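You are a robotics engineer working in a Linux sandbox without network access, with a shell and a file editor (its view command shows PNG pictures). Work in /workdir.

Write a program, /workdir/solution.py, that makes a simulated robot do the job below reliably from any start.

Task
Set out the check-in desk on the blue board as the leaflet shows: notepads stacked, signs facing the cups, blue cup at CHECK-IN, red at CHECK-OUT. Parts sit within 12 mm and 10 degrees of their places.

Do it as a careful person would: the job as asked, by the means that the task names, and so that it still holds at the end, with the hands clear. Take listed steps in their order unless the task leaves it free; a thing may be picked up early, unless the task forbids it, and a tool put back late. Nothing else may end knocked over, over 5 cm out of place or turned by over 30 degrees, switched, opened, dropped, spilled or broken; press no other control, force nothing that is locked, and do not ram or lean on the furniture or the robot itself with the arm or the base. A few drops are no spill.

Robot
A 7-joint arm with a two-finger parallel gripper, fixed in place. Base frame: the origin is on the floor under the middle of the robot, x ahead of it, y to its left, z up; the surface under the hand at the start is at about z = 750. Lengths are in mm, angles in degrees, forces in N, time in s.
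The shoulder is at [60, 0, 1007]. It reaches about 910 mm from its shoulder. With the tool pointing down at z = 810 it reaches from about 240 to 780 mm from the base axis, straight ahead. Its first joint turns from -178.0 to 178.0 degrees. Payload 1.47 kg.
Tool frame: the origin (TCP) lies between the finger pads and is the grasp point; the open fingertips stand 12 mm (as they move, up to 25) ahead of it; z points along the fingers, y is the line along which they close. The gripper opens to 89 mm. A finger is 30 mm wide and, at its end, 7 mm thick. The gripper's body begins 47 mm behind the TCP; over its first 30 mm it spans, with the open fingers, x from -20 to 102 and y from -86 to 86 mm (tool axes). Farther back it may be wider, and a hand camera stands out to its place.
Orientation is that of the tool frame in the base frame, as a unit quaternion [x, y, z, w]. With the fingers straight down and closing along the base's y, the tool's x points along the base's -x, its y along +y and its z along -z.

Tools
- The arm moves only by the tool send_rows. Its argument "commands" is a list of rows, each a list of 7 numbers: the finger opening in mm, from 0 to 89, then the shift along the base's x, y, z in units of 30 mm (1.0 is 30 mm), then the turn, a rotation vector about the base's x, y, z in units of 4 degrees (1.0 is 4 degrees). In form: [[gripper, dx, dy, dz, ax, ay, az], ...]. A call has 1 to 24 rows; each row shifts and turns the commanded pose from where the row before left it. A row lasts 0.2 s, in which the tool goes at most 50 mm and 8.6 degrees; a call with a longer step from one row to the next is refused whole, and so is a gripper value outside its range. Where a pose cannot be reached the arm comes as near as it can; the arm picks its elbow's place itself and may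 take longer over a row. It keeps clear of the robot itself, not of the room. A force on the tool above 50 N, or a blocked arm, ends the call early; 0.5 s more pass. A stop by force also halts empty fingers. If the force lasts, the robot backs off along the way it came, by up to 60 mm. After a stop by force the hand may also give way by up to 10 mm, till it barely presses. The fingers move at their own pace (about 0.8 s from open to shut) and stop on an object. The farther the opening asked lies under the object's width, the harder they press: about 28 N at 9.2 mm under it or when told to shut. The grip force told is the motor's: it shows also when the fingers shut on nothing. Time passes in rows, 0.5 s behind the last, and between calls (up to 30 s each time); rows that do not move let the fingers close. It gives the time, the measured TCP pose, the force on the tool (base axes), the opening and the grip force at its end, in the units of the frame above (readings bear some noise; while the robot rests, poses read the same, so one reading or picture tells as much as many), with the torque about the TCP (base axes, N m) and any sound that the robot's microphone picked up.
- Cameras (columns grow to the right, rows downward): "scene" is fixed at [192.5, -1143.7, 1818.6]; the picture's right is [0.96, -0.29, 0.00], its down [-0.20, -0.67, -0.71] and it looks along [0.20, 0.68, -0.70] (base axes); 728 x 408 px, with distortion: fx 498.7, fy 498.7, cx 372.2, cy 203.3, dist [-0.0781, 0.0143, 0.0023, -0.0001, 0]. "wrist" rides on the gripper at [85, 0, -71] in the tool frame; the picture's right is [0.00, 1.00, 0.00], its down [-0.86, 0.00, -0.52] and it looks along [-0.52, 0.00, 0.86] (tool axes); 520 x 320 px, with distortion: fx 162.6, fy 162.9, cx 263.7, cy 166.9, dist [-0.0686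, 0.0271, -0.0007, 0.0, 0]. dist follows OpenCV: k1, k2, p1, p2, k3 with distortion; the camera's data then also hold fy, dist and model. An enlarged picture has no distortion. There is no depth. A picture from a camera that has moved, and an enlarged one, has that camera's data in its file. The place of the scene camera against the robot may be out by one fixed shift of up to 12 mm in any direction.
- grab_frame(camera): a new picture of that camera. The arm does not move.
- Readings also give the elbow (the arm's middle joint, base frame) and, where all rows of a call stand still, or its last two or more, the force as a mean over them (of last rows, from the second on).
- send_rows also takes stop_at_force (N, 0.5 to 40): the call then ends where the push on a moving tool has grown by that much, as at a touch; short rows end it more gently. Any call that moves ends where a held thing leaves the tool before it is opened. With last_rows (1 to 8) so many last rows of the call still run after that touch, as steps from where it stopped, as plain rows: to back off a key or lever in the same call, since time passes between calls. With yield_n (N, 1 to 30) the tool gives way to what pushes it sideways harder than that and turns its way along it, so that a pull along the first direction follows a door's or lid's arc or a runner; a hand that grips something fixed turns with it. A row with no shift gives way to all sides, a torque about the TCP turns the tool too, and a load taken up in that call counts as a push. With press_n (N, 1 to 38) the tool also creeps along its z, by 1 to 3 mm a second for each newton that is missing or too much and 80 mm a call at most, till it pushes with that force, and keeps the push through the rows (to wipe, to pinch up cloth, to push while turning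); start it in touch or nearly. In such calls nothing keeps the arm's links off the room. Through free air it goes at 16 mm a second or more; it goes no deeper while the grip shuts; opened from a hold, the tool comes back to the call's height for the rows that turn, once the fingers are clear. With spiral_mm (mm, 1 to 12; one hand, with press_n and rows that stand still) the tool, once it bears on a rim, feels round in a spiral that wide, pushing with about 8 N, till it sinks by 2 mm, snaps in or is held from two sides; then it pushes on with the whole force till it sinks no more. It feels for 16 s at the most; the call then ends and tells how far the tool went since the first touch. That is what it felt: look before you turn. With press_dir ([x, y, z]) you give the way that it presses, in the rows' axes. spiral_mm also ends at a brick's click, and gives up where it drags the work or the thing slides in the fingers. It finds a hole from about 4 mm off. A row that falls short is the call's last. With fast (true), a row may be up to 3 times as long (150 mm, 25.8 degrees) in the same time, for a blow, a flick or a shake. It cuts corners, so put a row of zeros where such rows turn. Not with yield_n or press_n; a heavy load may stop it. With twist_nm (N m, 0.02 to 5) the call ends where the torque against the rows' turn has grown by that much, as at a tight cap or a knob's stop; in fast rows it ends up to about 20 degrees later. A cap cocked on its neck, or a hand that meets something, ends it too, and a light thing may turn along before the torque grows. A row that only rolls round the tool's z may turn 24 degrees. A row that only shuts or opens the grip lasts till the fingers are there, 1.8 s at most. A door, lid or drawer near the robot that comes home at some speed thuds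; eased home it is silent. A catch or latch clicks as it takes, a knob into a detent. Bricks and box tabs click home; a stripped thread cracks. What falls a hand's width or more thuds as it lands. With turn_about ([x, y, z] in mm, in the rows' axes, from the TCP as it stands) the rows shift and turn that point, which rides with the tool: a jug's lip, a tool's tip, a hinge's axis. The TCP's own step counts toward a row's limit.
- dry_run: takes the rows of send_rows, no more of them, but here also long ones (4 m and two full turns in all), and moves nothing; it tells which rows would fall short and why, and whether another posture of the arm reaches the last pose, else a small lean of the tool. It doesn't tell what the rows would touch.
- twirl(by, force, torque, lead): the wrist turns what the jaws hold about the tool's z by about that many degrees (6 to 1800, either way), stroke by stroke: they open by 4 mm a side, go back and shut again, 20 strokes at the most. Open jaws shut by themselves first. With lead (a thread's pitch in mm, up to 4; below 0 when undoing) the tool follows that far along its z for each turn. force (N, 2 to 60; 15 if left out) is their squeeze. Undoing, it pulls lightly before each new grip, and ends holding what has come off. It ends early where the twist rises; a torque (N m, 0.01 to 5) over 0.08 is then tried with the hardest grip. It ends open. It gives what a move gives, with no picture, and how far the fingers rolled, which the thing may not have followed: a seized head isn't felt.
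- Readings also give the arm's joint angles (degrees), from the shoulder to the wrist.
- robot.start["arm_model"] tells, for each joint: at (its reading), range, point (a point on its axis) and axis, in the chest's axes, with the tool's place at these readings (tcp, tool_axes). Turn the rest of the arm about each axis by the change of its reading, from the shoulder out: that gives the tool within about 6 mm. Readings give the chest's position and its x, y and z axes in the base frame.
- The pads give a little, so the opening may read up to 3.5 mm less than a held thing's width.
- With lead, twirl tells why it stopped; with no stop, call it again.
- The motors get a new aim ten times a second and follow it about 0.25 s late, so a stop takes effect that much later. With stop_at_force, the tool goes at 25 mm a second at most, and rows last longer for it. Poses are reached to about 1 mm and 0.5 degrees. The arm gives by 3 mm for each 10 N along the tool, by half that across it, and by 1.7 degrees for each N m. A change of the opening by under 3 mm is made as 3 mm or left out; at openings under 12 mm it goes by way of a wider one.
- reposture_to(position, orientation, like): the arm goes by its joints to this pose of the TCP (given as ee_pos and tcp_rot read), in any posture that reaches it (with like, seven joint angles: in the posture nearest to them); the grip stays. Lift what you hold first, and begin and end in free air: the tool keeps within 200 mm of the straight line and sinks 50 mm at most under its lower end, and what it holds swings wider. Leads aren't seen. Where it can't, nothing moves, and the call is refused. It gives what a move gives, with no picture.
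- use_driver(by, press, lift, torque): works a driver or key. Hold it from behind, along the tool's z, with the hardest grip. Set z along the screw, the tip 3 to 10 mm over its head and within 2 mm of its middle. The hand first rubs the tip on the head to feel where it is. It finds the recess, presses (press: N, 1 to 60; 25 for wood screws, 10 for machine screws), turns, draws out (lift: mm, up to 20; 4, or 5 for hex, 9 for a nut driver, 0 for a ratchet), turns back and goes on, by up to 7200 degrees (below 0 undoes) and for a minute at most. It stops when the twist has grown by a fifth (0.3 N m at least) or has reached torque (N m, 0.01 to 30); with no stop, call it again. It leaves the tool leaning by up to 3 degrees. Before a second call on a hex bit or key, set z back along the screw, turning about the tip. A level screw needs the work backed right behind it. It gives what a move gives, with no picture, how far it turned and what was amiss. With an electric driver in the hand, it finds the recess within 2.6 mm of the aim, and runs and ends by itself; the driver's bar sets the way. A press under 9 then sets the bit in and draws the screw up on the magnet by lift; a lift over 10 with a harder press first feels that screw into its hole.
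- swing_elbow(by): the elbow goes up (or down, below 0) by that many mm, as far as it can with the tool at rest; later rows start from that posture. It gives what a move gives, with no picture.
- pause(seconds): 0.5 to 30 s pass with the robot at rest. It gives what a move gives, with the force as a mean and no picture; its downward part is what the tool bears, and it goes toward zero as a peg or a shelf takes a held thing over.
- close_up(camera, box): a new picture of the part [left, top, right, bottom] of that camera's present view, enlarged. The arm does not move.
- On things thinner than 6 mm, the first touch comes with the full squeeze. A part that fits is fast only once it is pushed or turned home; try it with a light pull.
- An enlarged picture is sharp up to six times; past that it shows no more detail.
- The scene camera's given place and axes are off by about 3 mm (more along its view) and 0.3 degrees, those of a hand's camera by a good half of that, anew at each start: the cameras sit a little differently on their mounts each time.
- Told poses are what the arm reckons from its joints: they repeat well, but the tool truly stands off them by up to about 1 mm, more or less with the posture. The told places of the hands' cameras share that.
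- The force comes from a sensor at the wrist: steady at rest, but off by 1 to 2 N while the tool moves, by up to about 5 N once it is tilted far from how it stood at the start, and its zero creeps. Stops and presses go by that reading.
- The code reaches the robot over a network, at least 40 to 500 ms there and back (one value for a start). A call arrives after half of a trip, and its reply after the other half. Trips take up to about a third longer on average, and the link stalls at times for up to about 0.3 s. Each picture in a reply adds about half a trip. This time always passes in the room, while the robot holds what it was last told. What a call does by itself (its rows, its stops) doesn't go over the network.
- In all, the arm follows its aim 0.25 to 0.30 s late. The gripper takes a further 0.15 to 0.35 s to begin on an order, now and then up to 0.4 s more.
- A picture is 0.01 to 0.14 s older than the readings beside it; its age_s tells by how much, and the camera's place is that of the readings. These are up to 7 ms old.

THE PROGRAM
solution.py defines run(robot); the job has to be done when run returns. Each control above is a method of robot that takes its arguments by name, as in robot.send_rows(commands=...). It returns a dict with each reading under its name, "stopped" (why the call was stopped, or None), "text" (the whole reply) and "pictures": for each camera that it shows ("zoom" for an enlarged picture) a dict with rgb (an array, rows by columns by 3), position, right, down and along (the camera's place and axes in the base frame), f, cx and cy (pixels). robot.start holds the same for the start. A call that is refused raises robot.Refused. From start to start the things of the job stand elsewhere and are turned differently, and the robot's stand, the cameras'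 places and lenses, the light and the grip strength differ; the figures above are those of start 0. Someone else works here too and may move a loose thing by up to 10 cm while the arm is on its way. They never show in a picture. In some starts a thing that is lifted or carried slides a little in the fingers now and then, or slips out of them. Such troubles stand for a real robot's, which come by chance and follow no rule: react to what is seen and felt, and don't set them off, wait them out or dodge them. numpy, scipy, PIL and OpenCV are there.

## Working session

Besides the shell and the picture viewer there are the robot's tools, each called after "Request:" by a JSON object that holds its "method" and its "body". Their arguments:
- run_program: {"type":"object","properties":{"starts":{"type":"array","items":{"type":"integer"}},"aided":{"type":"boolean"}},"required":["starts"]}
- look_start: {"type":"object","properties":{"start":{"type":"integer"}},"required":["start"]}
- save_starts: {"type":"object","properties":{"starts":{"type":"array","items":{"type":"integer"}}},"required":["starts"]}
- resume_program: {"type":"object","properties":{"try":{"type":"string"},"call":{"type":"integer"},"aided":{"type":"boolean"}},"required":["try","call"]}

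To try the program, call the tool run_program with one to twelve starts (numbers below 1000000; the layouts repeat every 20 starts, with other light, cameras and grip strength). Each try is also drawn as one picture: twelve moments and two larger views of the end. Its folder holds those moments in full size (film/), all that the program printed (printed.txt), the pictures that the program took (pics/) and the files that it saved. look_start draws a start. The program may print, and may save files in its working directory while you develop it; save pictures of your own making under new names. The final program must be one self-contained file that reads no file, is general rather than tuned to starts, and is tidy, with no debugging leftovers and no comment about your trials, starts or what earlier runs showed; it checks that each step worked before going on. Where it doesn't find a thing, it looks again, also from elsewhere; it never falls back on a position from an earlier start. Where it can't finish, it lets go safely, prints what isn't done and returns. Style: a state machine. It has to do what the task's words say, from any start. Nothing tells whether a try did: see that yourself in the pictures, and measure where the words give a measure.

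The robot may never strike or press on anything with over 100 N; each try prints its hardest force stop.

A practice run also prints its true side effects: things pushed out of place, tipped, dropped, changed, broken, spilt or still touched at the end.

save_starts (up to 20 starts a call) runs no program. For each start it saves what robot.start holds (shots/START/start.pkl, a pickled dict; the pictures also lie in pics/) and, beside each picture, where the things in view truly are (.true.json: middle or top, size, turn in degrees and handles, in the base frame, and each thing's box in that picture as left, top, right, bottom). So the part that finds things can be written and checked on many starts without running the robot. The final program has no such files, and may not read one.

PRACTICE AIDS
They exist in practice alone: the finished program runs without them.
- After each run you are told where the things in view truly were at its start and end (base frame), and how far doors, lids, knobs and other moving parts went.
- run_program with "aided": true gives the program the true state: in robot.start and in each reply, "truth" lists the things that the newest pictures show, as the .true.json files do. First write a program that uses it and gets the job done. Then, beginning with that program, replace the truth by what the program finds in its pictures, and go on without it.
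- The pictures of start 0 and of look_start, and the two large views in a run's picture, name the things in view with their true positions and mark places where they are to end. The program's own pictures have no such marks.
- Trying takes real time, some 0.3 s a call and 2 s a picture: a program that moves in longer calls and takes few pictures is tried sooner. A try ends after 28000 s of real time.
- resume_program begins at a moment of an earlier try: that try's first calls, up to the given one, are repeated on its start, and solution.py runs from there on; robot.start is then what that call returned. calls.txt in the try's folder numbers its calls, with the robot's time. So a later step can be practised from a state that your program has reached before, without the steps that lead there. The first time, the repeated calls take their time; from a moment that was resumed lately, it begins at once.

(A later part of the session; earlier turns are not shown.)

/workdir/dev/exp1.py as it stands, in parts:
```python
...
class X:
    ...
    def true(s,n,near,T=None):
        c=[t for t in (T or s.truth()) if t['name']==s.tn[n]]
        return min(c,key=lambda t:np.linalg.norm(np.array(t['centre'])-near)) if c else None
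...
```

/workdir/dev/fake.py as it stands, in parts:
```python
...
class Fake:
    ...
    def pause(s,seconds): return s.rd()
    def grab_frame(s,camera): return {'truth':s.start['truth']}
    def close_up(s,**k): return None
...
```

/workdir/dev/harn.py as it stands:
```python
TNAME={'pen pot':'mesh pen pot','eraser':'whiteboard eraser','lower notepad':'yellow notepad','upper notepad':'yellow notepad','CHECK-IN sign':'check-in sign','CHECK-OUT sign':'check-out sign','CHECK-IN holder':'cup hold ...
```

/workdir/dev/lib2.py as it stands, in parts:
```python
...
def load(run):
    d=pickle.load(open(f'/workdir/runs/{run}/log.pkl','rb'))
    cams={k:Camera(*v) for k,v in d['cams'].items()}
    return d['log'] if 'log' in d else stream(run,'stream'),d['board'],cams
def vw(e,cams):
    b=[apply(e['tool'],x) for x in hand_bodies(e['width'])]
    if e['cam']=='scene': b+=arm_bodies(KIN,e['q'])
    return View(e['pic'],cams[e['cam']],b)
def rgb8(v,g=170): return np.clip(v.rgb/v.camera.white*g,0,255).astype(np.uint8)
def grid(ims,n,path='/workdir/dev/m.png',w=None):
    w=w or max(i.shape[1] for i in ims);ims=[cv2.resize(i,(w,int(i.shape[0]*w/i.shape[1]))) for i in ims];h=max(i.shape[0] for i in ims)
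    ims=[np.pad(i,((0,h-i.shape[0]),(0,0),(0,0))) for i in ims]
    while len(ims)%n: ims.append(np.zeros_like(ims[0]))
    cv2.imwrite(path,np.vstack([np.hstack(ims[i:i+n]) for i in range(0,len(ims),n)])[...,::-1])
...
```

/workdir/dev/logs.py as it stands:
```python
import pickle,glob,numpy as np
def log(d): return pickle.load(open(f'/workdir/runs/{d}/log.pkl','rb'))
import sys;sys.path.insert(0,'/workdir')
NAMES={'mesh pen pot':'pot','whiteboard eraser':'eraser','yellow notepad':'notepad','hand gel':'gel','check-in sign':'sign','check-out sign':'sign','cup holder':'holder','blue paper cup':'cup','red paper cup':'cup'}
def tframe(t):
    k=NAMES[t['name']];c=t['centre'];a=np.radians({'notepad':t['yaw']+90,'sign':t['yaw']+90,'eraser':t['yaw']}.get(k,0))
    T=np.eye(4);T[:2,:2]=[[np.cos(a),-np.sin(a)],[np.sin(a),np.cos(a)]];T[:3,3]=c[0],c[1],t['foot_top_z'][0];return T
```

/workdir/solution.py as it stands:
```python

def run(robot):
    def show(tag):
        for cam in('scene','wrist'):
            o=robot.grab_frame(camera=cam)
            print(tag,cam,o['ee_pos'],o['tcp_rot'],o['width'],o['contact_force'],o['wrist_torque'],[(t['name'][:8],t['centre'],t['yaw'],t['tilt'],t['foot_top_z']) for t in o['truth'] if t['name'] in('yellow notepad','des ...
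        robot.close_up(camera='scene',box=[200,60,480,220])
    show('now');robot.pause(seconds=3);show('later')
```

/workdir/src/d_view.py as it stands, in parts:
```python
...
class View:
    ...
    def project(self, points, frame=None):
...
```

```bash
cd /workdir && cat src/e_find.py; cat dev/lib2.py dev/show.sh dev/sum.py; ls runs | tail -30
```

```text
BOARD_LINES = np.vstack(
    [mark(ring(radius, 0, x, y), UP, BRIGHT_LINE, 9) for x, y, radius in (
        (115, 200, 45), (-140, 150, 32), (-140, -150, 32), (-140, 0, 25))]
    + [mark(oblong(x - a, x + a, y - b, y + b, 0), UP, BRIGHT_LINE, 9) for x, y, a, b in (
        (115, -200, 74, 30), (-50, 150, 38, 107), (-50, -150, 38, 107))]
    + [mark(oblong(-200, 200, -270, 270, -1.5), UP, STEP, 18)])
WORK_AREA = (170, -800), (920, 650)
SEATED, LEVEL, PROPPED, LOOSE = (0.3, 0.1), (3, 0.1), (1.5, 1.5), (10, 10)   # by how much a part's height and tilt are in doubt
MOUNT_PLAY = {"wrist": np.array([1.5, 1.5, 1.5, 0.15, 0.15, 0.15]), "scene": np.array([8, 8, 8, 0.35, 0.35, 0.35])}


def balance(views, camera):
    """Takes the paler spots in front of the robot for white; most of them are the desk's top."""
    points = np.array(list(itertools.product(range(230, 800, 12), range(-450, 350, 12), [TABLE])))
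    seen = np.vstack([view.rgb[view.index(points)][view.shows(points)] for view in views if view.camera is camera])
    paleness = seen.min(1)
    camera.white = np.median(seen[paleness > np.percentile(paleness, 50)], 0)


def align_board(views, board, reach, swing):
    traces = [trace for trace in (trace_lines(view, board, BOARD_LINES, reach + 5 * swing) for view in views) if trace]
    if not traces:
        return board, 0.0
    trials = trial_moves(reach, swing)
    scores = best_trial(traces, [pose_rates(trace, board) for trace in traces], trials, reach / 6)
    return board @ small_move(trials[scores.argmax()]), scores.max()


def calibrate(views, board, cameras):
    """Fits the board's pose and the cameras' mounts to the printed outlines."""
    apparent, _ = align_board([view for view in views if view.camera is cameras["scene"]], board, 24, 0)
    scene = next(view for view in views if view.camera is cameras["scene"])
    mounts = {"wrist": np.zeros(6), "scene": np.r_[(board - apparent)[:3, 3] @ scene.told[:3, :3], 0, 0, 0]}
    spread = np.r_[50, 50, 0.01, 0.01, 0.01, 20, MOUNT_PLAY["wrist"], MOUNT_PLAY["scene"]]
    for blurs in ((5, 4, 3, 2), (2.5, 2, 1.5, 1), (1, 1, 1)):
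        for name, camera in cameras.items():
            camera.correction = small_move(mounts[name])
        traces = [trace for trace in (trace_lines(view, board, BOARD_LINES, 2 * blurs[0]) for view in views) if trace]
        rates = []
        for trace in traces:
            view = trace.view
            mount = 10 * trace.rates([view.project(trace.points, view.frame @ small_move(0.1 * unit)) for unit in np.eye(6)])
            rates.append(np.hstack([pose_rates(trace, board)] + [mount * (view.camera is cameras[name]) for name in mounts]))
        change, share = settle(traces, rates, np.zeros(18), spread, blurs, np.r_[np.zeros(6), mounts["wrist"], mounts["scene"]])
        board = board @ small_move(change[:6])
        mounts = {"wrist": mounts["wrist"] + change[6:12], "scene": mounts["scene"] + change[12:]}
    for name, camera in cameras.items():
        camera.correction = small_move(mounts[name])
    DBG("  calibrated", board[:3, 3].round(1), round(yaw_of(board), 2), mounts["wrist"].round(2), mounts["scene"].round(2), round(share, 2))
    return board, share


@dataclass
class Sighting:
    frame: np.ndarray
    edges: float      # the share of the part's lines that the pictures show in that pose
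    colours: float    # the same for its colours
    coverage: float   # how much of the part is in sight, summed over the views

    @property
    def score(self):
        return self.edges * self.colours


def middle_of(look):
    corners = np.vstack([piece.corners for piece in look])
    return (corners.min(0) + corners.max(0)) / 2


def resting(look, attitude):
    """The frame of a part that is turned so, with its middle over the origin and its lowest point level with it."""
    T = attitude @ shift(*-middle_of(look))
    return shift(0, 0, -min(apply(T, piece.corners)[:, 2].min() for piece in look)) @ T


def trace_part(view, look, T, reach, others):
    """The traces of a part's lines in a view, and the share of those lines that is in sight."""
    eye = apply(inverse(T), view.frame[:3, 3])
    lines = [piece.lines(eye) for piece in look]
    length = sum(rows[:, 13].sum() for rows in lines)
    if look is not LOOKS["pot"]:
        for piece in look:
            lines = [rows if piece is own else rows[~piece.hides(eye, rows[:, :3])] for own, rows in zip(look, lines)]
    trace = trace_lines(view, T, np.vstack(lines), reach, others)
    return trace, trace.length / length if trace else 0.0


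def colour_share(views, look, T, others):
    """How well the spots on a part have their colours."""
    sums, counts = {}, {}
    for view, piece in itertools.product(views, look):
        sight = apply(inverse(T), view.frame[:3, 3]) - piece.spots
        facing = (sight * piece.normals).sum(1) / np.linalg.norm(sight, axis=1)
        spots = apply(T, piece.spots)
        weight = np.clip(facing - 0.15, 0, None) * view.shows(spots, others + [(own, T) for own in look if own is not piece and look is not LOOKS["pot"]])
        found = view.colours[view.index(spots)] / 255
        for colour in set(piece.colours):
            some = piece.colours == colour
            sums[colour] = sums.get(colour, 0) + weight[some] @ found[some, COLOURS.index(colour)]
            counts[colour] = counts.get(colour, 0) + weight[some].sum()
    shares = {colour: (sums[colour] + 1.5) / (counts[colour] + 2) for colour in sums}
    weights = [np.sqrt(counts[colour]) + 1e-3 for colour in shares]
    return float(np.exp(np.average(np.log(list(shares.values())), weights=weights)))


def fit(views, look, T, reach, swing, others=(), play=SEATED):
    """The pose near T in which a part's lines lie best on the pictures. `play` lets its height and tilt change."""
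    others = [(piece, frame) for piece, frame in others if np.linalg.norm((frame - T)[:3, 3]) < 250]
    size = max(np.linalg.norm(piece.corners - middle_of(look), axis=1).max() for piece in look)
    spread = np.array([30, 30, play[0], play[1], play[1], 20 if swing else 0.01])
    for wide in (True, False):
        pivot = shift(*apply(T, middle_of(look)))
        traced = [trace_part(view, look, T, reach + size * np.radians(swing) * 0.7 if wide else 4, others) for view in views]
        traces = [trace for trace, _ in traced if trace]
        if not traces:
            return Sighting(T, 0.0, 0.0, 0.0)
        views, rates = [trace.view for trace in traces], [pose_rates(trace, pivot) for trace in traces]
        change = np.zeros(6)
        if wide and play is LOOSE:
            change = tumble(traces, rates, reach, swing)
        elif wide:
            trials = trial_moves(reach, swing)
            change = trials[best_trial(traces, rates, trials, reach / 6).argmax()]
        change, share = settle(traces, rates, change, spread, (2.5, 1.8, 1.2) if wide else (1.5, 1.2, 1.0, 1.0))
        T = pivot @ small_move(change) @ inverse(pivot) @ T
    return Sighting(T, share, colour_share(views, look, T, others), sum(share for _, share in traced))


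class ColourVolume:
    """For a grid of points over the desk, the colours that the views show there on average."""
    CELL, LAYER, LAYERS = 5.0, 12.0, 12

    def __init__(self, views, low, high):
        self.low = np.array([*low, TABLE + 4.0])
        axes = [np.arange(a, b, self.CELL) for a, b in zip(low, high)] + [self.low[2] + self.LAYER * np.arange(self.LAYERS)]
        points = np.stack(np.meshgrid(*axes, indexing="ij"), -1).astype(np.float32)
        total, count = np.zeros(points.shape[:3] + (len(COLOURS),), np.uint16), np.zeros(points.shape[:3], np.float32)
        for view in views:
            index = view.index(points)
            shown = view.unhidden[index]
            total[shown] += view.colours[index[0][shown], index[1][shown]]
            count += shown
        self.maps = np.ascontiguousarray((total / (255 * (count[..., None] + 0.2))).transpose(3, 2, 0, 1), np.float32)
        self.padded = np.pad(self.maps, ((0, 0), (0, 0), (32, 32), (32, 32)))

    def mean(self, colour, points):
        """For each place on the grid, the mean of a colour over the points laid round it."""
        _, _, rows, columns = self.maps.shape
        cells = (points[:, :2] / self.CELL).round().astype(int) + 32
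        layers = np.clip(((points[:, 2] - self.low[2]) / self.LAYER).round(), 0, self.LAYERS - 1).astype(int)
        maps = self.padded[COLOURS.index(colour)]
        return sum(maps[k, i:i + rows, j:j + columns] for (i, j), k in zip(cells, layers)) / len(points)

    def places(self, look, poses, contrast):
        """The frames, of the given poses shifted over the desk, in which the colours suit the part; the best first.

        `contrast` is the bonus for a white part that has no white round it."""
        spots, normals, colours = (np.concatenate([getattr(piece, key) for piece in look]) for key in ("spots", "normals", "colours"))
        corners = np.vstack([piece.corners for piece in look])
        headings = ring(1, 0)[:-1:2]
        scores = np.zeros((len(poses), *self.maps.shape[2:]), np.float32)
        for score, T in zip(scores, poses):
            shown = (normals @ T[:3, :3].T)[:, 2] > -0.3
            groups = {colour: apply(T, spots[shown & (colours == colour)]) for colour in set(colours[shown])}
            if groups:
                main = min(groups, key=lambda colour: (colour in ("white", "dark"), -len(groups[colour])))
                lettered = main.endswith("ink")
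                weights = [1 if lettered else np.sqrt(len(points)) for points in groups.values()]
                inside = np.average([np.log(self.mean(colour, points[::len(points) // 30 + 1]) + 0.05) for colour, points in groups.items()], 0, weights)
                outline = apply(T, corners)
                around = outline[(outline @ headings.T).argmax(0)] * [1, 1, 0] + 14 * headings + [0, 0, groups[main][:, 2].mean()]
                score[:] = (np.exp(inside) - 0.6 * (not lettered) * self.mean(main, around)
                            + contrast * ("white" in groups) * (1 - self.mean("white", around)))
        shapes = np.array([apply(T, [(0, 0, 0), (0, 0, 50), (50, 0, 0)]) for T in poses])
        while scores.max() > 0.15:
            k, i, j = np.unravel_index(scores.argmax(), scores.shape)
            yield shift(*(self.low[:2] + self.CELL * np.array([i, j]))) @ poses[k]
            alike = np.linalg.norm(shapes - shapes[k], axis=2).max(1) < 24
            scores[alike, max(i - 4, 0):i + 5, max(j - 4, 0):j + 5] = 0


def find_board(views, cameras):
    """The board's frame, or None. Calibrates the cameras on the way."""
    for camera in cameras.values():
        balance(views, camera)
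    volume = ColourVolume(views, *WORK_AREA)
    mask = cv2.morphologyEx((volume.maps[COLOURS.index("board"), 0] > 0.4).astype(np.uint8), cv2.MORPH_OPEN, np.ones((3, 3)))
    count, labels = cv2.connectedComponents(cv2.morphologyEx(mask, cv2.MORPH_CLOSE, np.ones((7, 7))))
    if count < 2:
        return None
    cells = np.argwhere(labels == np.bincount(labels[labels > 0]).argmax())
    middle, sides, angle = cv2.minAreaRect((volume.low[:2] + volume.CELL * cells).astype(np.float32))
    guess = flat(*middle, TABLE + BOARD_THICKNESS, angle + 90 * (sides[0] > sides[1]))
    close = [view for view in views if view.camera is cameras["wrist"]]
    board, _ = max((align_board(close, guess @ turn("z", half), 18, 3) for half in (0, 180)), key=lambda found: found[1])
    board, share = calibrate(views, board, cameras)
    return board if share > 0.3 else None
from lib import *
def stream(run,name):
    out=[]
    with open(f'/workdir/runs/{run}/{name}.pkl','rb') as f:
        while f.peek(1): out.append(pickle.load(f))
    return out
def load(run):
    d=pickle.load(open(f'/workdir/runs/{run}/log.pkl','rb'))
    cams={k:Camera(*v) for k,v in d['cams'].items()}
    return d['log'] if 'log' in d else stream(run,'stream'),d['board'],cams
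def vw(e,cams):
    b=[apply(e['tool'],x) for x in hand_bodies(e['width'])]
    if e['cam']=='scene': b+=arm_bodies(KIN,e['q'])
    return View(e['pic'],cams[e['cam']],b)
def rgb8(v,g=170): return np.clip(v.rgb/v.camera.white*g,0,255).astype(np.uint8)
def grid(ims,n,path='/workdir/dev/m.png',w=None):
    w=w or max(i.shape[1] for i in ims);ims=[cv2.resize(i,(w,int(i.shape[0]*w/i.shape[1]))) for i in ims];h=max(i.shape[0] for i in ims)
    ims=[np.pad(i,((0,h-i.shape[0]),(0,0),(0,0))) for i in ims]
    while len(ims)%n: ims.append(np.zeros_like(ims[0]))
    cv2.imwrite(path,np.vstack([np.hstack(ims[i:i+n]) for i in range(0,len(ims),n)])[...,::-1])
def desks(run):
    B=pickle.load(open(f'/workdir/runs/{run}/log.pkl','rb'))['board'];out=[]
    for s in stream(run,'desks'):
        d=Desk(B);d.nested=s['nested'];d.fixtures=s['fixtures']
        for p,x in zip(d.parts,s['parts']): p.__dict__.update(x)
        out.append((s['tag'],d,s))
    return out
#!/bin/bash
# show.sh run pattern before after [nth]
f=/workdir/runs/$1/printed.txt; n=$(grep -n -- "$2" $f | sed -n "${5:-1}p" | cut -d: -f1)
sed -n "$((n-$3>0?n-$3:1)),$((n+$4))p" $f | grep -v '^  fallen' | sed 's/; the commanded pose[^[]*/ /; s/err \[[^]]*\] \[[^]]*\]//; s/  */ /g' | cut -c1-190
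"""python3 sum.py 013 : one line per try"""
import sys,glob,re
def short(s): return s.replace('CHECK-','').replace('the ','').replace('there is ','')
for d in sorted(glob.glob(f'/workdir/runs/{sys.argv[1]}_*'),key=lambda d:int(d.split('start')[1])):
    t=open(d+'/printed.txt').read().splitlines();ev=[];cur=''
    for l in t:
        if l.startswith('STATE'):
            cur=' '.join(l.split()[2:-1])
            if l.split()[1]=='SEARCH' and ev and (ev[-1].startswith('S:') or ':' not in ev[-1]): ev.append('S:'+cur)
            elif l.split()[1]=='SEARCH' and not ev: ev.append('S:'+cur)
        elif l.startswith('DROPPED'): ev.append('D: '+l[8:l.index('[')]+','.join(sorted(set(re.findall(r'\], (\d+), \[',l)))))
        elif l.startswith('cpu'): ev.append(re.sub('pictures.*time','t',l))
        elif not l.startswith(' ') and not l.startswith('stopped') and 'on purpose' not in l: ev.append((f'[{cur}] ' if 'stopped' in l else '')+re.sub(r'; the commanded.*|stopped in row \d+: ','',l)[:110])
    print(d.split('start')[-1],short(' | '.join(ev)))
020_start112
020_start113
020_start114
020_start115
020_start116
020_start117
020_start118
020_start119
021_start117
021_start119
022_start117
022_start119
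023_start120
023_start121
023_start122
023_start123
023_start124
023_start125
023_start126
023_start127
023_start128
023_start129
023_start130
023_start131
024_start120
024_start121
024_start122
024_start123
024_start124
025_start122
```

```bash
cd /workdir && cat > dev/x4.py <<'EOF'
import numpy as np
def run(robot):
    def show(tag):
        r=robot.pause(seconds=0.5)
        print(tag,r['ee_pos'],r['tcp_rot'],r['width'],r['gripper_force'],r['contact_force'],r['wrist_torque'])
        for cam in('scene','wrist'):
            o=robot.grab_frame(camera=cam)
            print('  ',cam,[(t['name'][:8],t['centre'],t['yaw'],t['tilt'],t['foot_top_z']) for t in o['truth'] if t['name'] in('yellow notepad','desk board')])
        robot.close_up(camera='scene',box=[200,60,480,220])
    show('now');robot.pause(seconds=3);show('later')
EOF
cp dev/x4.py solution.py; dev/show.sh 023_start122 'STATE APPROACH upper' 0 32; sed -n 185,200p runs/023_start122/calls.txt | cut -c1-200
```

```text
STATE APPROACH upper notepad 286.9
 plan 56 56 (12.4, 7.2, 28, [0.79, -0.62, -0.0], [-93.0, 4.0, 3.0], [97.0, 40.0, -1.0, 102.0, -42.0, 98.0, 48.0], [542.0, -50.0, 786.0])
 grip 28 -> 27.5 0.1 F [-0.1 0. -0.4] [0.0, -0.01, 0.01] [429.6, -49.6, 895.7]
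 repo [373.7 192.6 883.6] want [ 45 8 0 123 -22 78 17] q [ 43 8 2 123 -22 78 17] None
 repo [190.3 389.2 925.9] want [ 97 29 0 103 -43 107 41] q [ 96 29 2 103 -44 107 42] None
 at [190.3 389.2 825.9] F [-0.1 -0.5 -0.3] w 27.5 q [ 94 41 2 102 -43 99 49]
 confirm upper notepad [330.2 387.8 790.8] 0.8 0.86 1.58 [2.3 0.2] APPROACH ERR [ 0.2 -2.2 0.8 -0.2]
STATE TAKE upper notepad 305.2
 at [191.6 387. 826.1] F [-0.1 -0.4 -0.2] w 27.5 q [ 94 40 2 102 -43 99 49]
 at [241.7 388.5 801.3] F [ 0. -0.5 -0.3] w 27.5 q [ 91 43 0 103 -47 94 48]
 confirm upper notepad [330.1 387.8 790.9] 0.78 0.87 1.47 [0.2 0.1] TAKE ERR [ 0.1 -2.2 0.9 -0.2]
 at [241.6 388.5 801.4] F [-0.1 -0.5 -0.3] w 27.5 q [ 91 43 0 103 -47 94 48]
 at [240.8 388.5 825. ] F [ 0.1 -0.3 -0.7] w 27.5 q [ 95 46 -3 101 -50 101 56]
 grip 0 -> 6.1 28.0 F [ 0. -0.3 -0.4] [-0.02, 0.03, 0.07] [241.2, 388.3, 825.3]
STATE CARRY upper notepad 319.6
 at [241.2 388.3 840.3] F [-0.1 -0.4 -1.4] w 6.1 q [ 96 44 -3 101 -50 102 55]
 at [421.2 -46.6 850.1] F [-10.2 2.3 3.4] w 6.7 q [ 59 4 -31 169 -113 75 76]
STATE SET_DOWN upper notepad 332.9
stopped: stopped in row 2: the force on the tool changed by as much as was asked [415.4, -46.7, 848.9] [-1.2 -0.3 -1.1]
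 grip 26 -> 25.6 0.1 F [-0.5 0. -0.8] [-0.02, -0.03, 0.14] [416.5, -46.5, 849.8]
 at [424.7 -46.6 797.9] F [-1.6 0.1 -0.6] w 25.6 q [ 53 7 -34 162 -112 55 57]
 at [386.7 -46.6 809.9] F [-0.1 -0.2 -0.2] w 25.6 q [ 54 -3 -33 170 -109 60 53]
STATE PUSH upper notepad 343.9
 repo [ 352.6 -101. 854.6] want [ 23 -14 -16 157 -54 61 22] q [ 22 -14 -15 157 -54 60 22] None
 repo [394.1 -50.1 951.1] want [ -9 -25 0 144 0 61 -9] q [ -8 -25 0 144 0 61 -8] None
 at [394.1 -50.1 901.1] F [-0.3 0. -0.2] w 25.6 q [ -8 -21 0 149 0 52 -9]
 grip 70 -> 69.9 0.0 F [-0.3 0.1 -0.1] [-0.02, -0.04, 0.01] [393.4, -50.5, 901.4]
 at [394.1 -50.1 826.1] F [-0.1 0.1 -0.2] w 69.9 q [ -8 -10 -1 154 0 36 -9]
 at [394.1 -50.1 801.1] F [-0.3 -0.1 -0.1] w 69.9 q [ -8 -6 0 156 0 30 -8]
 at [442.5 -50.1 801.1] F [-0.3 0. 0.1] w 69.9 q [ -7 2 0 146 0 32 -7]
 at [427.6 -49.8 801. ] F [-0.1 0.1 -0.2] w 69.9 q [ -8 0 0 149 0 31 -8]
 at [427.6 -49.8 901. ] F [-0.2 0.1 -0.3] w 69.9 q [ -8 -14 0 143 0 51 -8]
STATE VERIFY upper notepad 363.1
185 305.8 s close_up
186 307.4 s send_rows
187 310.6 s send_rows
188 310.8 s close_up
189 311.2 s close_up
190 312.8 s send_rows
191 315.1 s send_rows
192 317.1 s send_rows
193 318.3 s pause
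194 319.6 s pause
195 321.1 s send_rows
196 327.9 s send_rows
197 331.7 s send_rows
198 332.9 s pause
199 334.1 s pause
200 335.3 s send_rows
```

Request:
{"method": "resume_program", "body": {"try": "023_start122", "call": 196, "aided": true}}

```text
start 122: the program ran to its end; ended at 336 s after 9 calls; force stops 0; side effects: notepad is still touched; notepad cover is still touched; picture: runs/026_start122/film.png
truly, at the start (base frame, mm): mesh pen pot middle [521.0, -404.0, 800.0], turned -85.0 degrees; whiteboard eraser middle [536.0, 337.0, 769.0], turned 5.0 degrees; yellow notepad middle [330.0, 390.0, 792.0], turned -88.0 degrees; yellow notepad middle [328.0, -465.0, 792.0], turned -85.0 degrees; hand gel middle [705.0, -239.0, 802.0], turned -97.0 degrees; check-in sign middle [731.0, -405.0, 770.0], turned 162.0 degrees; check-out sign middle [745.0, 287.0, 770.0], turned 11.0 degrees; cup holder middle [702.0, 11.0, 765.0], turned -79.0 degrees; blue paper cup middle [715.0, 164.0, 790.0], turned -93.0 degrees; cup holder middle [715.0, -94.0, 765.0], turned -82.0 degrees; red paper cup middle [715.0, 164.0, 798.0], turned -93.0 degrees; left notepad cover middle [330.0, 389.0, 795.0], turned to -0.0 degrees (shut 0.0, open 182.0); desk board middle [445.0, -50.0, 773.0], turned -90.0 degrees; check-out sign face middle [748.0, 269.0, 793.0], turned to -0.9 degrees (shut -55.0, open 60.0); sign rest middle [745.0, 287.0, 760.0], turned -170.0 degrees
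truly, at the end (base frame, mm): mesh pen pot middle [560.0, 150.0, 806.0], turned -33.0 degrees; whiteboard eraser middle [561.0, -250.0, 775.0], turned 0.0 degrees; yellow notepad middle [391.0, 37.0, 826.0], turned -90.0 degrees; yellow notepad middle [542.0, -51.0, 782.0], turned -90.0 degrees; hand gel middle [705.0, -239.0, 802.0], turned -97.0 degrees; check-in sign middle [731.0, -405.0, 770.0], turned 162.0 degrees; check-out sign middle [745.0, 287.0, 770.0], turned 11.0 degrees; cup holder middle [702.0, 11.0, 765.0], turned -79.0 degrees; blue paper cup middle [715.0, 164.0, 790.0], turned -93.0 degrees; cup holder middle [715.0, -94.0, 765.0], turned -82.0 degrees; red paper cup middle [715.0, 164.0, 798.0], turned -93.0 degrees; left notepad cover middle [392.0, 37.0, 829.0], turned to -0.0 degrees (shut 0.0, open 182.0); desk board middle [445.0, -50.0, 773.0], turned -90.0 degrees; right notepad cover middle [542.0, -52.0, 785.0], turned to -0.0 degrees (shut 0.0, open 182.0); notepad rest middle [330.0, 390.0, 770.0], turned -88.0 degrees
truly, parts that move: left notepad cover turns from 0 (shut) to 182 (open) degrees: -0 at the start, -0 to -0 on the way, -0 at the end; check-out sign face turns from -55 (shut) to 60 (open) degrees: -0.9 at the start, -0.9 to -0.9 on the way, -0.9 at the end; right notepad cover turns from 0 (shut) to 182 (open) degrees: -0 at the start, -0 to -0 on the way, -0 at the end
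now [288.4, 37.6, 850.4] [0.662, 0.378, 0.247, 0.598] 6.1 27.6 [-0.2, -0.4, -1.2] [0.0, 0.08, 0.09]
   scene [('yellow n', [391.0, 37.0, 826.0], -90.0, 13, [802.0, 849.0]), ('yellow n', [542.0, -51.0, 782.0], -90.0, 0, [780.0, 785.0]), ('desk boa', [445.0, -50.0, 773.0], -90.0, 0, [750.0, 796.0])]
   wrist [('yellow n', [391.0, 37.0, 826.0], -90.0, 13, [802.0, 849.0]), ('yellow n', [542.0, -51.0, 782.0], -90.0, 0, [780.0, 785.0]), ('desk boa', [445.0, -50.0, 773.0], -90.0, 0, [750.0, 796.0])]
later [288.4, 37.6, 850.4] [0.662, 0.378, 0.247, 0.598] 6.1 27.9 [-0.1, -0.4, -1.3] [0.0, 0.08, 0.1]
   scene [('yellow n', [391.0, 37.0, 826.0], -90.0, 13, [803.0, 849.0]), ('yellow n', [542.0, -51.0, 782.0], -90.0, 0, [780.0, 785.0]), ('desk boa', [445.0, -50.0, 773.0], -90.0, 0, [750.0, 796.0])]
   wrist [('yellow n', [391.0, 37.0, 826.0], -90.0, 13, [803.0, 849.0]), ('yellow n', [542.0, -51.0, 782.0], -90.0, 0, [780.0, 785.0]), ('desk boa', [445.0, -50.0, 773.0], -90.0, 0, [750.0, 796.0])]
```

Request:
{"method": "resume_program", "body": {"try": "023_start122", "call": 197, "aided": true}}

```text
start 122: the program ran to its end; ended at 340 s after 9 calls; force stops 0; side effects: notepad is still touched; notepad cover is still touched; picture: runs/027_start122/film.png
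truly, at the start (base frame, mm): mesh pen pot middle [521.0, -404.0, 800.0], turned -85.0 degrees; whiteboard eraser middle [536.0, 337.0, 769.0], turned 5.0 degrees; yellow notepad middle [330.0, 390.0, 792.0], turned -88.0 degrees; yellow notepad middle [328.0, -465.0, 792.0], turned -85.0 degrees; hand gel middle [705.0, -239.0, 802.0], turned -97.0 degrees; check-in sign middle [731.0, -405.0, 770.0], turned 162.0 degrees; check-out sign middle [745.0, 287.0, 770.0], turned 11.0 degrees; cup holder middle [702.0, 11.0, 765.0], turned -79.0 degrees; blue paper cup middle [715.0, 164.0, 790.0], turned -93.0 degrees; cup holder middle [715.0, -94.0, 765.0], turned -82.0 degrees; red paper cup middle [715.0, 164.0, 798.0], turned -93.0 degrees; left notepad cover middle [330.0, 389.0, 795.0], turned to -0.0 degrees (shut 0.0, open 182.0); desk board middle [445.0, -50.0, 773.0], turned -90.0 degrees; check-out sign face middle [748.0, 269.0, 793.0], turned to -0.9 degrees (shut -55.0, open 60.0); sign rest middle [745.0, 287.0, 760.0], turned -170.0 degrees
truly, at the end (base frame, mm): mesh pen pot middle [560.0, 150.0, 806.0], turned -33.0 degrees; whiteboard eraser middle [561.0, -250.0, 775.0], turned 0.0 degrees; yellow notepad middle [518.0, -48.0, 828.0], turned -90.0 degrees; yellow notepad middle [542.0, -51.0, 782.0], turned -90.0 degrees; hand gel middle [705.0, -239.0, 802.0], turned -97.0 degrees; check-in sign middle [731.0, -405.0, 770.0], turned 162.0 degrees; check-out sign middle [745.0, 287.0, 770.0], turned 11.0 degrees; cup holder middle [702.0, 11.0, 765.0], turned -79.0 degrees; blue paper cup middle [715.0, 164.0, 790.0], turned -93.0 degrees; cup holder middle [715.0, -94.0, 765.0], turned -82.0 degrees; red paper cup middle [715.0, 164.0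, 798.0], turned -93.0 degrees; left notepad cover middle [518.0, -49.0, 831.0], turned to -0.0 degrees (shut 0.0, open 182.0); desk board middle [445.0, -50.0, 773.0], turned -90.0 degrees; right notepad cover middle [542.0, -52.0, 785.0], turned to -0.0 degrees (shut 0.0, open 182.0); notepad rest middle [328.0, -465.0, 770.0], turned -85.0 degrees
truly, parts that move: left notepad cover turns from 0 (shut) to 182 (open) degrees: -0 at the start, -0 to -0 on the way, -0 at the end; check-out sign face turns from -55 (shut) to 60 (open) degrees: -0.9 at the start, -0.9 to -0.9 on the way, -0.9 at the end; right notepad cover turns from 0 (shut) to 182 (open) degrees: -0 at the start, -0 to -0 on the way, -0 at the end
now [420.7, -47.3, 850.0] [0.665, 0.375, 0.242, 0.598] 6.1 27.6 [-0.1, -0.3, -1.2] [0.0, 0.07, 0.08]
   scene [('yellow n', [518.0, -48.0, 828.0], -90.0, 12, [806.0, 850.0]), ('yellow n', [542.0, -51.0, 782.0], -90.0, 0, [780.0, 785.0]), ('desk boa', [445.0, -50.0, 773.0], -90.0, 0, [750.0, 796.0])]
   wrist [('yellow n', [518.0, -48.0, 828.0], -90.0, 12, [806.0, 850.0]), ('yellow n', [542.0, -51.0, 782.0], -90.0, 0, [780.0, 785.0]), ('desk boa', [445.0, -50.0, 773.0], -90.0, 0, [750.0, 796.0])]
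later [420.7, -47.3, 850.0] [0.665, 0.375, 0.242, 0.598] 6.1 27.6 [-0.2, -0.5, -1.3] [0.0, 0.05, 0.1]
   scene [('yellow n', [518.0, -48.0, 828.0], -90.0, 12, [806.0, 850.0]), ('yellow n', [542.0, -51.0, 782.0], -90.0, 0, [780.0, 785.0]), ('desk boa', [445.0, -50.0, 773.0], -90.0, 0, [750.0, 796.0])]
   wrist [('yellow n', [518.0, -48.0, 828.0], -90.0, 12, [806.0, 850.0]), ('yellow n', [542.0, -51.0, 782.0], -90.0, 0, [780.0, 785.0]), ('desk boa', [445.0, -50.0, 773.0], -90.0, 0, [750.0, 796.0])]
```

```bash
cd /workdir && ls runs/025_start122 runs/025_start122/film runs/023_start122/film | head -60; cat runs/025_start122/printed.txt | head; tail -5 runs/025_start122/calls.txt; tail -12 runs/026_start122/calls.txt
```

```text
runs/023_start122/film:
00_0s.png
01_35s.png
02_95s.png
03_137s.png
04_192s.png
05_297s.png
06_411s.png
07_648s.png
08_759s.png
09_890s.png
10_1104s.png
11_1276s.png

runs/025_start122:
calls.txt
film
film.png
pics
printed.txt
solution.py

runs/025_start122/film:
00_0s.png
01_18s.png
02_40s.png
03_74s.png
04_91s.png
05_111s.png
06_138s.png
07_168s.png
08_202s.png
09_238s.png
10_297s.png
11_328s.png
Traceback (most recent call last):
  File "solution.py", line 8, in run
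    show('now');robot.pause(seconds=3);show('later')
    ~~~~^^^^^^^
  File "solution.py", line 6, in show
    print(tag,cam,o['ee_pos'],o['tcp_rot'],o['width'],o['contact_force'],o['wrist_torque'],[(t['name'][:8],t['centre'],t['yaw'],t['tilt'],t['foot_top_z']) for t in o['truth'] if t['name'] in('yellow notepad','desk board')])
193 318.3 s pause
194 319.6 s pause
195 321.1 s send_rows
196 327.9 s send_rows
197 328.1 s grab_frame
194 319.6 s pause
195 321.1 s send_rows
196 327.9 s send_rows
197 329.1 s pause
198 329.4 s grab_frame
199 329.7 s grab_frame
200 330.1 s close_up
201 334.0 s pause
202 335.2 s pause
203 335.4 s grab_frame
204 335.8 s grab_frame
205 336.1 s close_up
```

View /workdir/runs/025_start122/film.png

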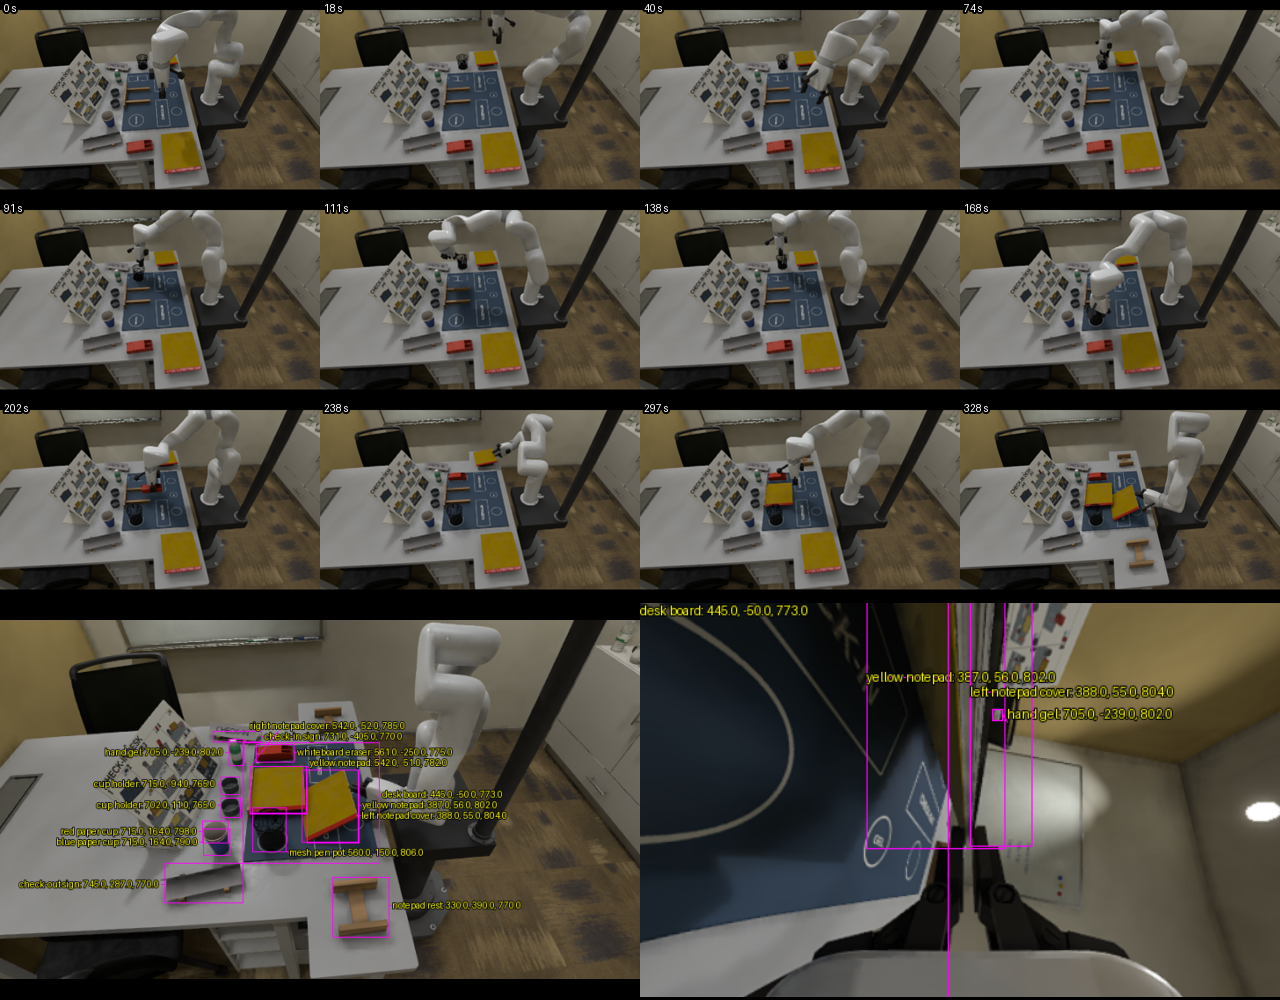

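```bash
cd /workdir && cat dev/t35.py dev/t12.py dev/lib.py | head -90; grep -h "has moved" runs/0{13,14,15,16,17,18,19,20,21,22,23}_*/printed.txt | sed 's/^[a-z_]*: //' | sort | uniq -c; python3 -c "
import json,glob
for s in (0,1,2,3):
    t=json.load(open(glob.glob(f'/workdir/shots/{s}/pics/*scene*.true.json')[0]))
    t=t if isinstance(t,list) else t.get('things',t)
    print([ (x['name'],x.get('centre')) for x in t if 'leaf' in x['name'] or 'stand' in x['name'] or 'rest' in x['name']], sorted({x['name'] for x in t}) if s==0 else '')
"
```

```text
from lib2 import *
P=Planner(KIN)
S.DBG=lambda *a:print(*[str(x).replace('np.float64','') for x in a])
D=[x for x in desks('020_start113') if x[0]=='APPROACH CHECK-IN holder']
for tag,desk,st in (D[1],D[2],D[4]):
    p=desk.part('CHECK-IN holder');print(p.frame[:3,3].round(),round(tilt_of(p.frame)),len(p.failures()))
    for i in range(4):
        t0=time.time();pl=P.next_move(desk,p)
        if not pl: break
        print('   ->',pl.goal[:3,3].round(),round(tilt_of(pl.goal)),round(time.time()-t0));desk.note(p,pl.goal)
        if p.is_home(): break
from lib import *
import json
S.DBG=lambda *a:None
BY={0:-100,1:-50,2:-50,3:-50,5:-100,11:0,12:-200,14:0,15:-50,18:0,19:0}
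from harn import TNAME
def desk_of(d):
    L=log(d);B=true_board(L);desk=Desk(B);T={}
    for e in L[:20]:
        for t in e['truth']:
            if t['name'] in LOOKOF: T[t['name'],round(t['centre'][1],-1)]=t
    for p in desk.parts:
        k=[k for k in T if k[0]==TNAME[p.name]][0];desk.note(p,tframe(T.pop(k)))
    desk.nested=True;return desk
low=lambda desk,T,F,o:clearance([x for x in desk.fixtures if x[0] in GROUND],T@np.array(F),hand_points(o)).min()
S.LOW=-50
if __name__=='__main__':
  P=Planner(KIN);ims=[]
  for d in RUNS[int(sys.argv[1])::2][:int(sys.argv[2])]:
    desk=desk_of(d);row=[];im=np.full((450,500,3),255,np.uint8);px=lambda p:(int(200-p[1]/2.7),int(400-p[0]/2.2))
    cv2.polylines(im,[np.array([px(p) for p in apply(desk.board,oblong(-200,200,-270,270,0))])],0,(0,0,0))
    for i,p in enumerate(desk.parts):
        t0=time.time();tg=desk.target(p)
        pl=P.plan(desk,p,[tg]);pl=pl and [pl]
        if pl:
            g=pl[0].grasp;q=KIN.follow(through([p.frame@T for T in g.way_in]),pl[0].posture[None])[0][-1,0];way=P.lowest_carry(p.frame@g.way_in[-1],q,pl[0].goal@g.landing,p.kind,g,desk.obstacles(desk.moving_with(p)));F=[T@inverse(g.hold) for T in way];z=[apply(T,hull_points(p.kind)[:,:3])[:,2].min()-756 for T in F]
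            row.append(f'{p.kind} c{pl[0].cost:.0f} h{np.mean(z):.0f}/{max(z):.0f} g{low(desk,p.frame,g.way_in[:2],g.opening):.0f}/{low(desk,pl[0].goal,[g.way_out[0],g.landing],g.release):.0f}')
            for T,h in zip(F,z): cv2.circle(im,px(T[:3,3]),int(1+h/25),[int(c) for c in np.random.default_rng(i).integers(0,220,3)],1)
        else: row.append(p.name+' NONE')
        if p is desk.red: desk.nested=False
        desk.note(p,tg)
    print(d,' | '.join(row));ims.append(im)
  mont(ims,3,gamma=1,out=f'm{sys.argv[1]}.png')
import sys,glob,os,pickle,time,types,numpy as np,cv2
from logs import log,NAMES,tframe
from mont import mont
np.set_printoptions(suppress=True,linewidth=200)
S=types.ModuleType('S');sys.modules['S']=S;S.DBG=print
for f in sorted(glob.glob('/workdir/src/[a-g]_*.py')): exec(compile(open(f).read(),f,'exec'),S.__dict__)
globals().update({k:v for k,v in S.__dict__.items() if not k.startswith('__')})
RUNS=[os.path.basename(d) for d in sorted(glob.glob('/workdir/runs/01[01]_*'))]
KIN=Kinematics(pickle.load(open('/workdir/shots/0/start.pkl','rb')))
def is_scene(e): return e['pic']['rgb'].shape[1]>600
def mkview(e,cams):
    parts=[apply(e['tool'],b) for b in hand_bodies(e['width'])]
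    if is_scene(e):
        q=KIN.postures(e['tool'])
        if len(q): parts+=S.arm_bodies(KIN,q[np.abs(q[:,4]).argmin()]) if hasattr(S,'arm_bodies') else []
    return View(e['pic'],cams['scene' if is_scene(e) else 'wrist'],parts)
def true_board(L):
    b=[t for e in L for t in e['truth'] if t['name']=='desk board'][0]['centre'];return flat(b[0],b[1],756,0)
def newcams(): return {k:Camera(np.eye(4),np.full(3,132,np.float32)) for k in('wrist','scene')}
def truecams(d,L):
    C=pickle.load(open('/workdir/dev/truecal.pkl','rb'))[d];cams=newcams();B=true_board(L)
    for k in cams:
        cams[k].correction=small_move(C[k])
    ring_=apply(B,[[x,y,-6] for x in np.arange(-200,230,10) for y in(-285,285)]+[[x,y,-6] for y in np.arange(-270,270,10) for x in(-215,220)])
    for k in cams:
        vals=[]
        for e in L[:20]:
            if is_scene(e)==(k=='scene'):
                v=mkview(e,cams);vals.append(v.rgb[v.index(ring_)][v.shows(ring_)])
        cams[k].white=np.median(np.vstack(vals),0).astype(np.float32)
    return cams
def crop(v,T,half,mid,size=320):
    """picture patch round a part, and a function that maps base points into it"""
    c=apply(T,mid);u=v.project(c);s=size/2/(half*v.focal[0]/((c-v.frame[:3,3])@v.frame[:3,2]))
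    A=np.array([[s,0,size/2-s*u[0]],[0,s,size/2-s*u[1]]])
    im=cv2.warpAffine(np.clip(v.rgb/v.camera.white*170,0,255),A,(size,size),flags=cv2.INTER_CUBIC)
    return np.clip(im,0,255).astype(np.uint8),lambda P:v.project(P)@A[:,:2].T+A[:,2]

LOOKOF={'mesh pen pot':'pot','whiteboard eraser':'eraser','yellow notepad':'notepad','hand gel':'gel','check-in sign':'CHECK-IN sign','check-out sign':'CHECK-OUT sign','cup holder':'holder','blue paper cup':'blue cup','red paper cup':'red cup'}
def things(entries):
    D={}
    for e in entries:
        for t in e['truth']:
            if t['name'] in LOOKOF and not any(k[0]==t['name'] and np.linalg.norm(np.subtract(k[1],t['centre']))<4 for k in D): D[(t['name'],tuple(t['centre']))]=t
    out=[(LOOKOF[t['name']],tframe(t),t) for t in D.values()]
    b=[o for o in out if o[0]=='blue cup'];r=[o for o in out if o[0]=='red cup']
    if b and r and np.linalg.norm((b[0][1]-r[0][1])[:3,3])<12: out=[o for o in out if 'cup' not in o[0]]+[('nested blue cup',b[0][1],b[0][2])]
      5 the CHECK-IN holder has moved
      3 the CHECK-IN sign has moved
     22 the CHECK-OUT holder has moved
      4 the CHECK-OUT sign has moved
      2 the blue cup has moved
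      2 the eraser has moved
      7 the hand gel has moved
      2 the pen pot has moved
[('notepad rest', [321.0, 317.0, 770.0])] ['blue paper cup', 'check-in sign', 'check-out sign', 'cup holder', 'hand gel', 'left notepad cover', 'mesh pen pot', 'notepad rest', 'red paper cup', 'whiteboard eraser', 'yellow notepad']
[('notepad rest', [330.0, 396.0, 770.0]), ('sign rest', [725.0, 311.0, 760.0])] 
[('sign rest', [745.0, 287.0, 760.0])] 
[] 
```

```bash
cd /workdir && for r in 013 015 016 017 018; do python3 dev/sum.py $r | grep moved | cut -c1-260; done; grep -l "sign has moved" runs/0*/printed.txt
```

```text
50 take: pen pot has moved | The desk is set out. | cpu 57 t 546.1
51 take: OUT holder has moved | take: OUT holder has moved | take: OUT holder has moved | take: OUT holder has moved | The desk is set out. | cpu 54 t 703.1
57 take: OUT holder has moved | take: OUT holder has moved | take: OUT holder has moved | take: OUT holder has moved | take: OUT holder has moved | Not in place: OUT holder, red cup. | cpu 51 t 580.4
58 take: IN holder has moved | take: OUT holder has moved | take: OUT holder has moved | take: OUT holder has moved | take: OUT holder has moved | take: OUT holder has moved | Not in place: OUT holder, red cup. | cpu 52 t 656.9
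59 take: hand gel has moved | take: hand gel has moved | take: hand gel has moved | take: hand gel has moved | The desk is set out. | cpu 74 t 642.4
60 [eraser] carry: held thing left tool | take: OUT holder has moved | take: OUT holder has moved | take: OUT holder has moved | take: OUT holder has moved | take: OUT holder has moved | Not in place: OUT holder, red cup. | cpu 56 t 569.3
75 take: hand gel has moved | The desk is set out. | cpu 77 t 562.1 MB 364
82 approach: eraser has moved | The desk is set out. | cpu 80 t 747.0 MB 356
86 take: IN sign has moved | [OUT sign] carry: held thing left tool | The desk is set out. | cpu 105 t 750.6 MB 357
runs/014_start62/printed.txt
runs/014_start68/printed.txt
runs/018_start86/printed.txt
runs/020_start117/printed.txt
runs/020_start119/printed.txt
runs/023_start129/printed.txt
```

```bash
cd /workdir && python3 - <<'EOF'
import cv2,numpy as np,glob
ims=[cv2.imread(glob.glob(f'shots/{s}/pics/*scene*.png')[0]) for s in (0,3,11,12)]
ims=[cv2.resize(np.clip(i*1.5,0,255).astype(np.uint8)[30:300,220:580],None,fx=1.8,fy=1.8,interpolation=cv2.INTER_CUBIC) for i in ims]
cv2.imwrite('dev/m.png',np.vstack([np.hstack(ims[:2]),np.hstack(ims[2:])]))
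EOF
```

```text
(no output)
```

View /workdir/dev/m.png

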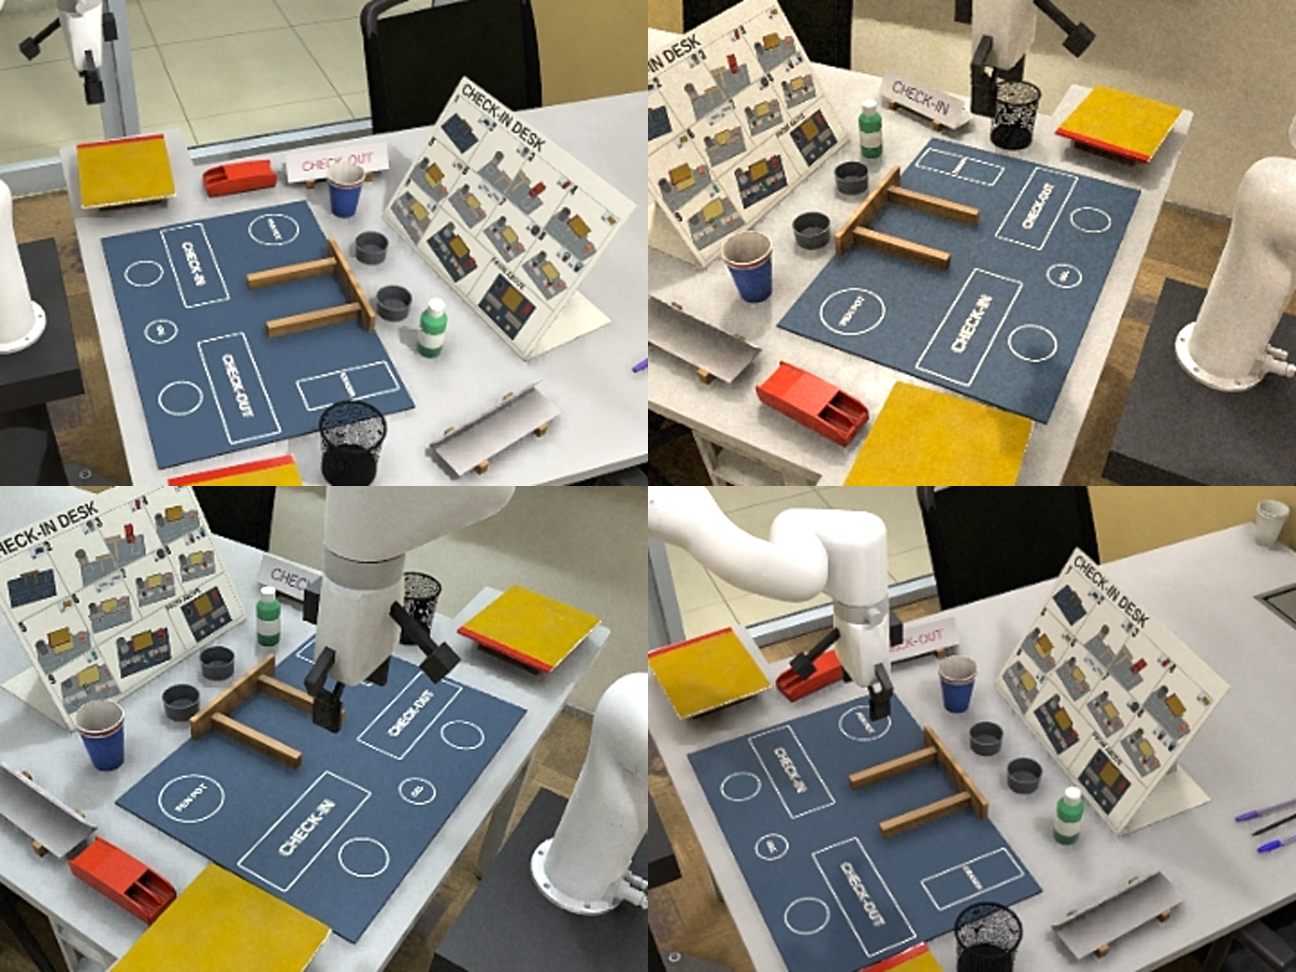

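```bash
cd /workdir && dev/show.sh 018_start86 'has moved' 8 22 | grep -v '^ at\|^ repo'; cat > dev/t40.py <<'EOF'
from lib2 import *
ims=[]
for run in ('023_start120','023_start123','023_start129','023_start131','023_start126','018_start79'):
    L,B,cams=load(run)
    V=[vw(e,cams) for e in L[:19] if e['cam']=='wrist']
    xs=np.arange(560,960,1.0);ys=np.arange(330,-330,-1.5)+B[1,3]
    P=np.stack(np.meshgrid(xs[::-1],ys,[750.],indexing='ij'),-1)[:,:,0]
    v=V[10];im=cv2.remap(rgb8(v),v.project(P).astype(np.float32),None,cv2.INTER_LINEAR)
    for vv in (V[9],V[11]):
        m=(im.sum(-1)==0);im[m]=cv2.remap(rgb8(vv),vv.project(P).astype(np.float32),None,cv2.INTER_LINEAR)[m]
    for x in (765,800,850): im[959-x,::4]=(255,0,0)
    ims.append(im);print(run,B[:2,3].round())
grid(ims,3)
EOF
cd dev && OMP_NUM_THREADS=1 python3 t40.py
```

```text
 confirm CHECK-IN sign [ 742.5 -471.8 750.2] 0.48 0.85 1.44 [4.7 0.2] APPROACH ERR [ 10.5 -22.8 -19.8 0.5]
STATE TAKE CHECK-IN sign 283.4
 confirm CHECK-IN sign [ 742.3 -472.2 750.2] 0.44 0.67 0.93 [0.5 0.1] TAKE ERR [ 10.3 -23.2 -19.8 0.5]
take: the CHECK-IN sign has moved
STATE RECOVER CHECK-IN sign 288.4
 grip 77.86337105672763 -> 78.0 0.0 F [-0.2 0.3 1.1] [-0.05, 0.12, -0.02] [785.2, -443.5, 805.3]
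STATE CHOOSE CHECK-IN sign 293.4
STATE SEARCH CHECK-IN sign 293.4
 found? CHECK-IN sign 1 (([ 742.7, -471.8, 750.4]), (-97.3), (0.25), 0.71, (3.8), 0, True) ERR [ 10.7 -22.8 -19.6 0.7]
 found? CHECK-IN sign 3 (([ 730.8, -448.8, 770.1]), (-97.7), (0.57), 0.93, (3.8), 0, True) ERR [-1.2 0.2 0.1 0.3]
STATE CHOOSE CHECK-IN sign 308.5
STATE APPROACH CHECK-IN sign 308.5
 plan 54 30 (17.0, 7.7, (77.86337105672763), [-0.48, 0.5, -0.72], [-1.0, -8.0, 48.0], [-34.0, 52.0, -1.0, 62.0, 21.0, 40.0, -40.0], [394.0, 50.0, 756.0])
 grip 77.86337105672763 -> 78.0 0.0 F [-0.2 0.5 1. ] [-0.08, 0.09, -0.03] [576.1, -472.6, 956.4]
023_start120 [ 444. -101.]
023_start123 [445. -50.]
023_start129 [446. -99.]
023_start131 [445.   0.]
023_start126 [445. -99.]
018_start79 [444.  -0.]
```

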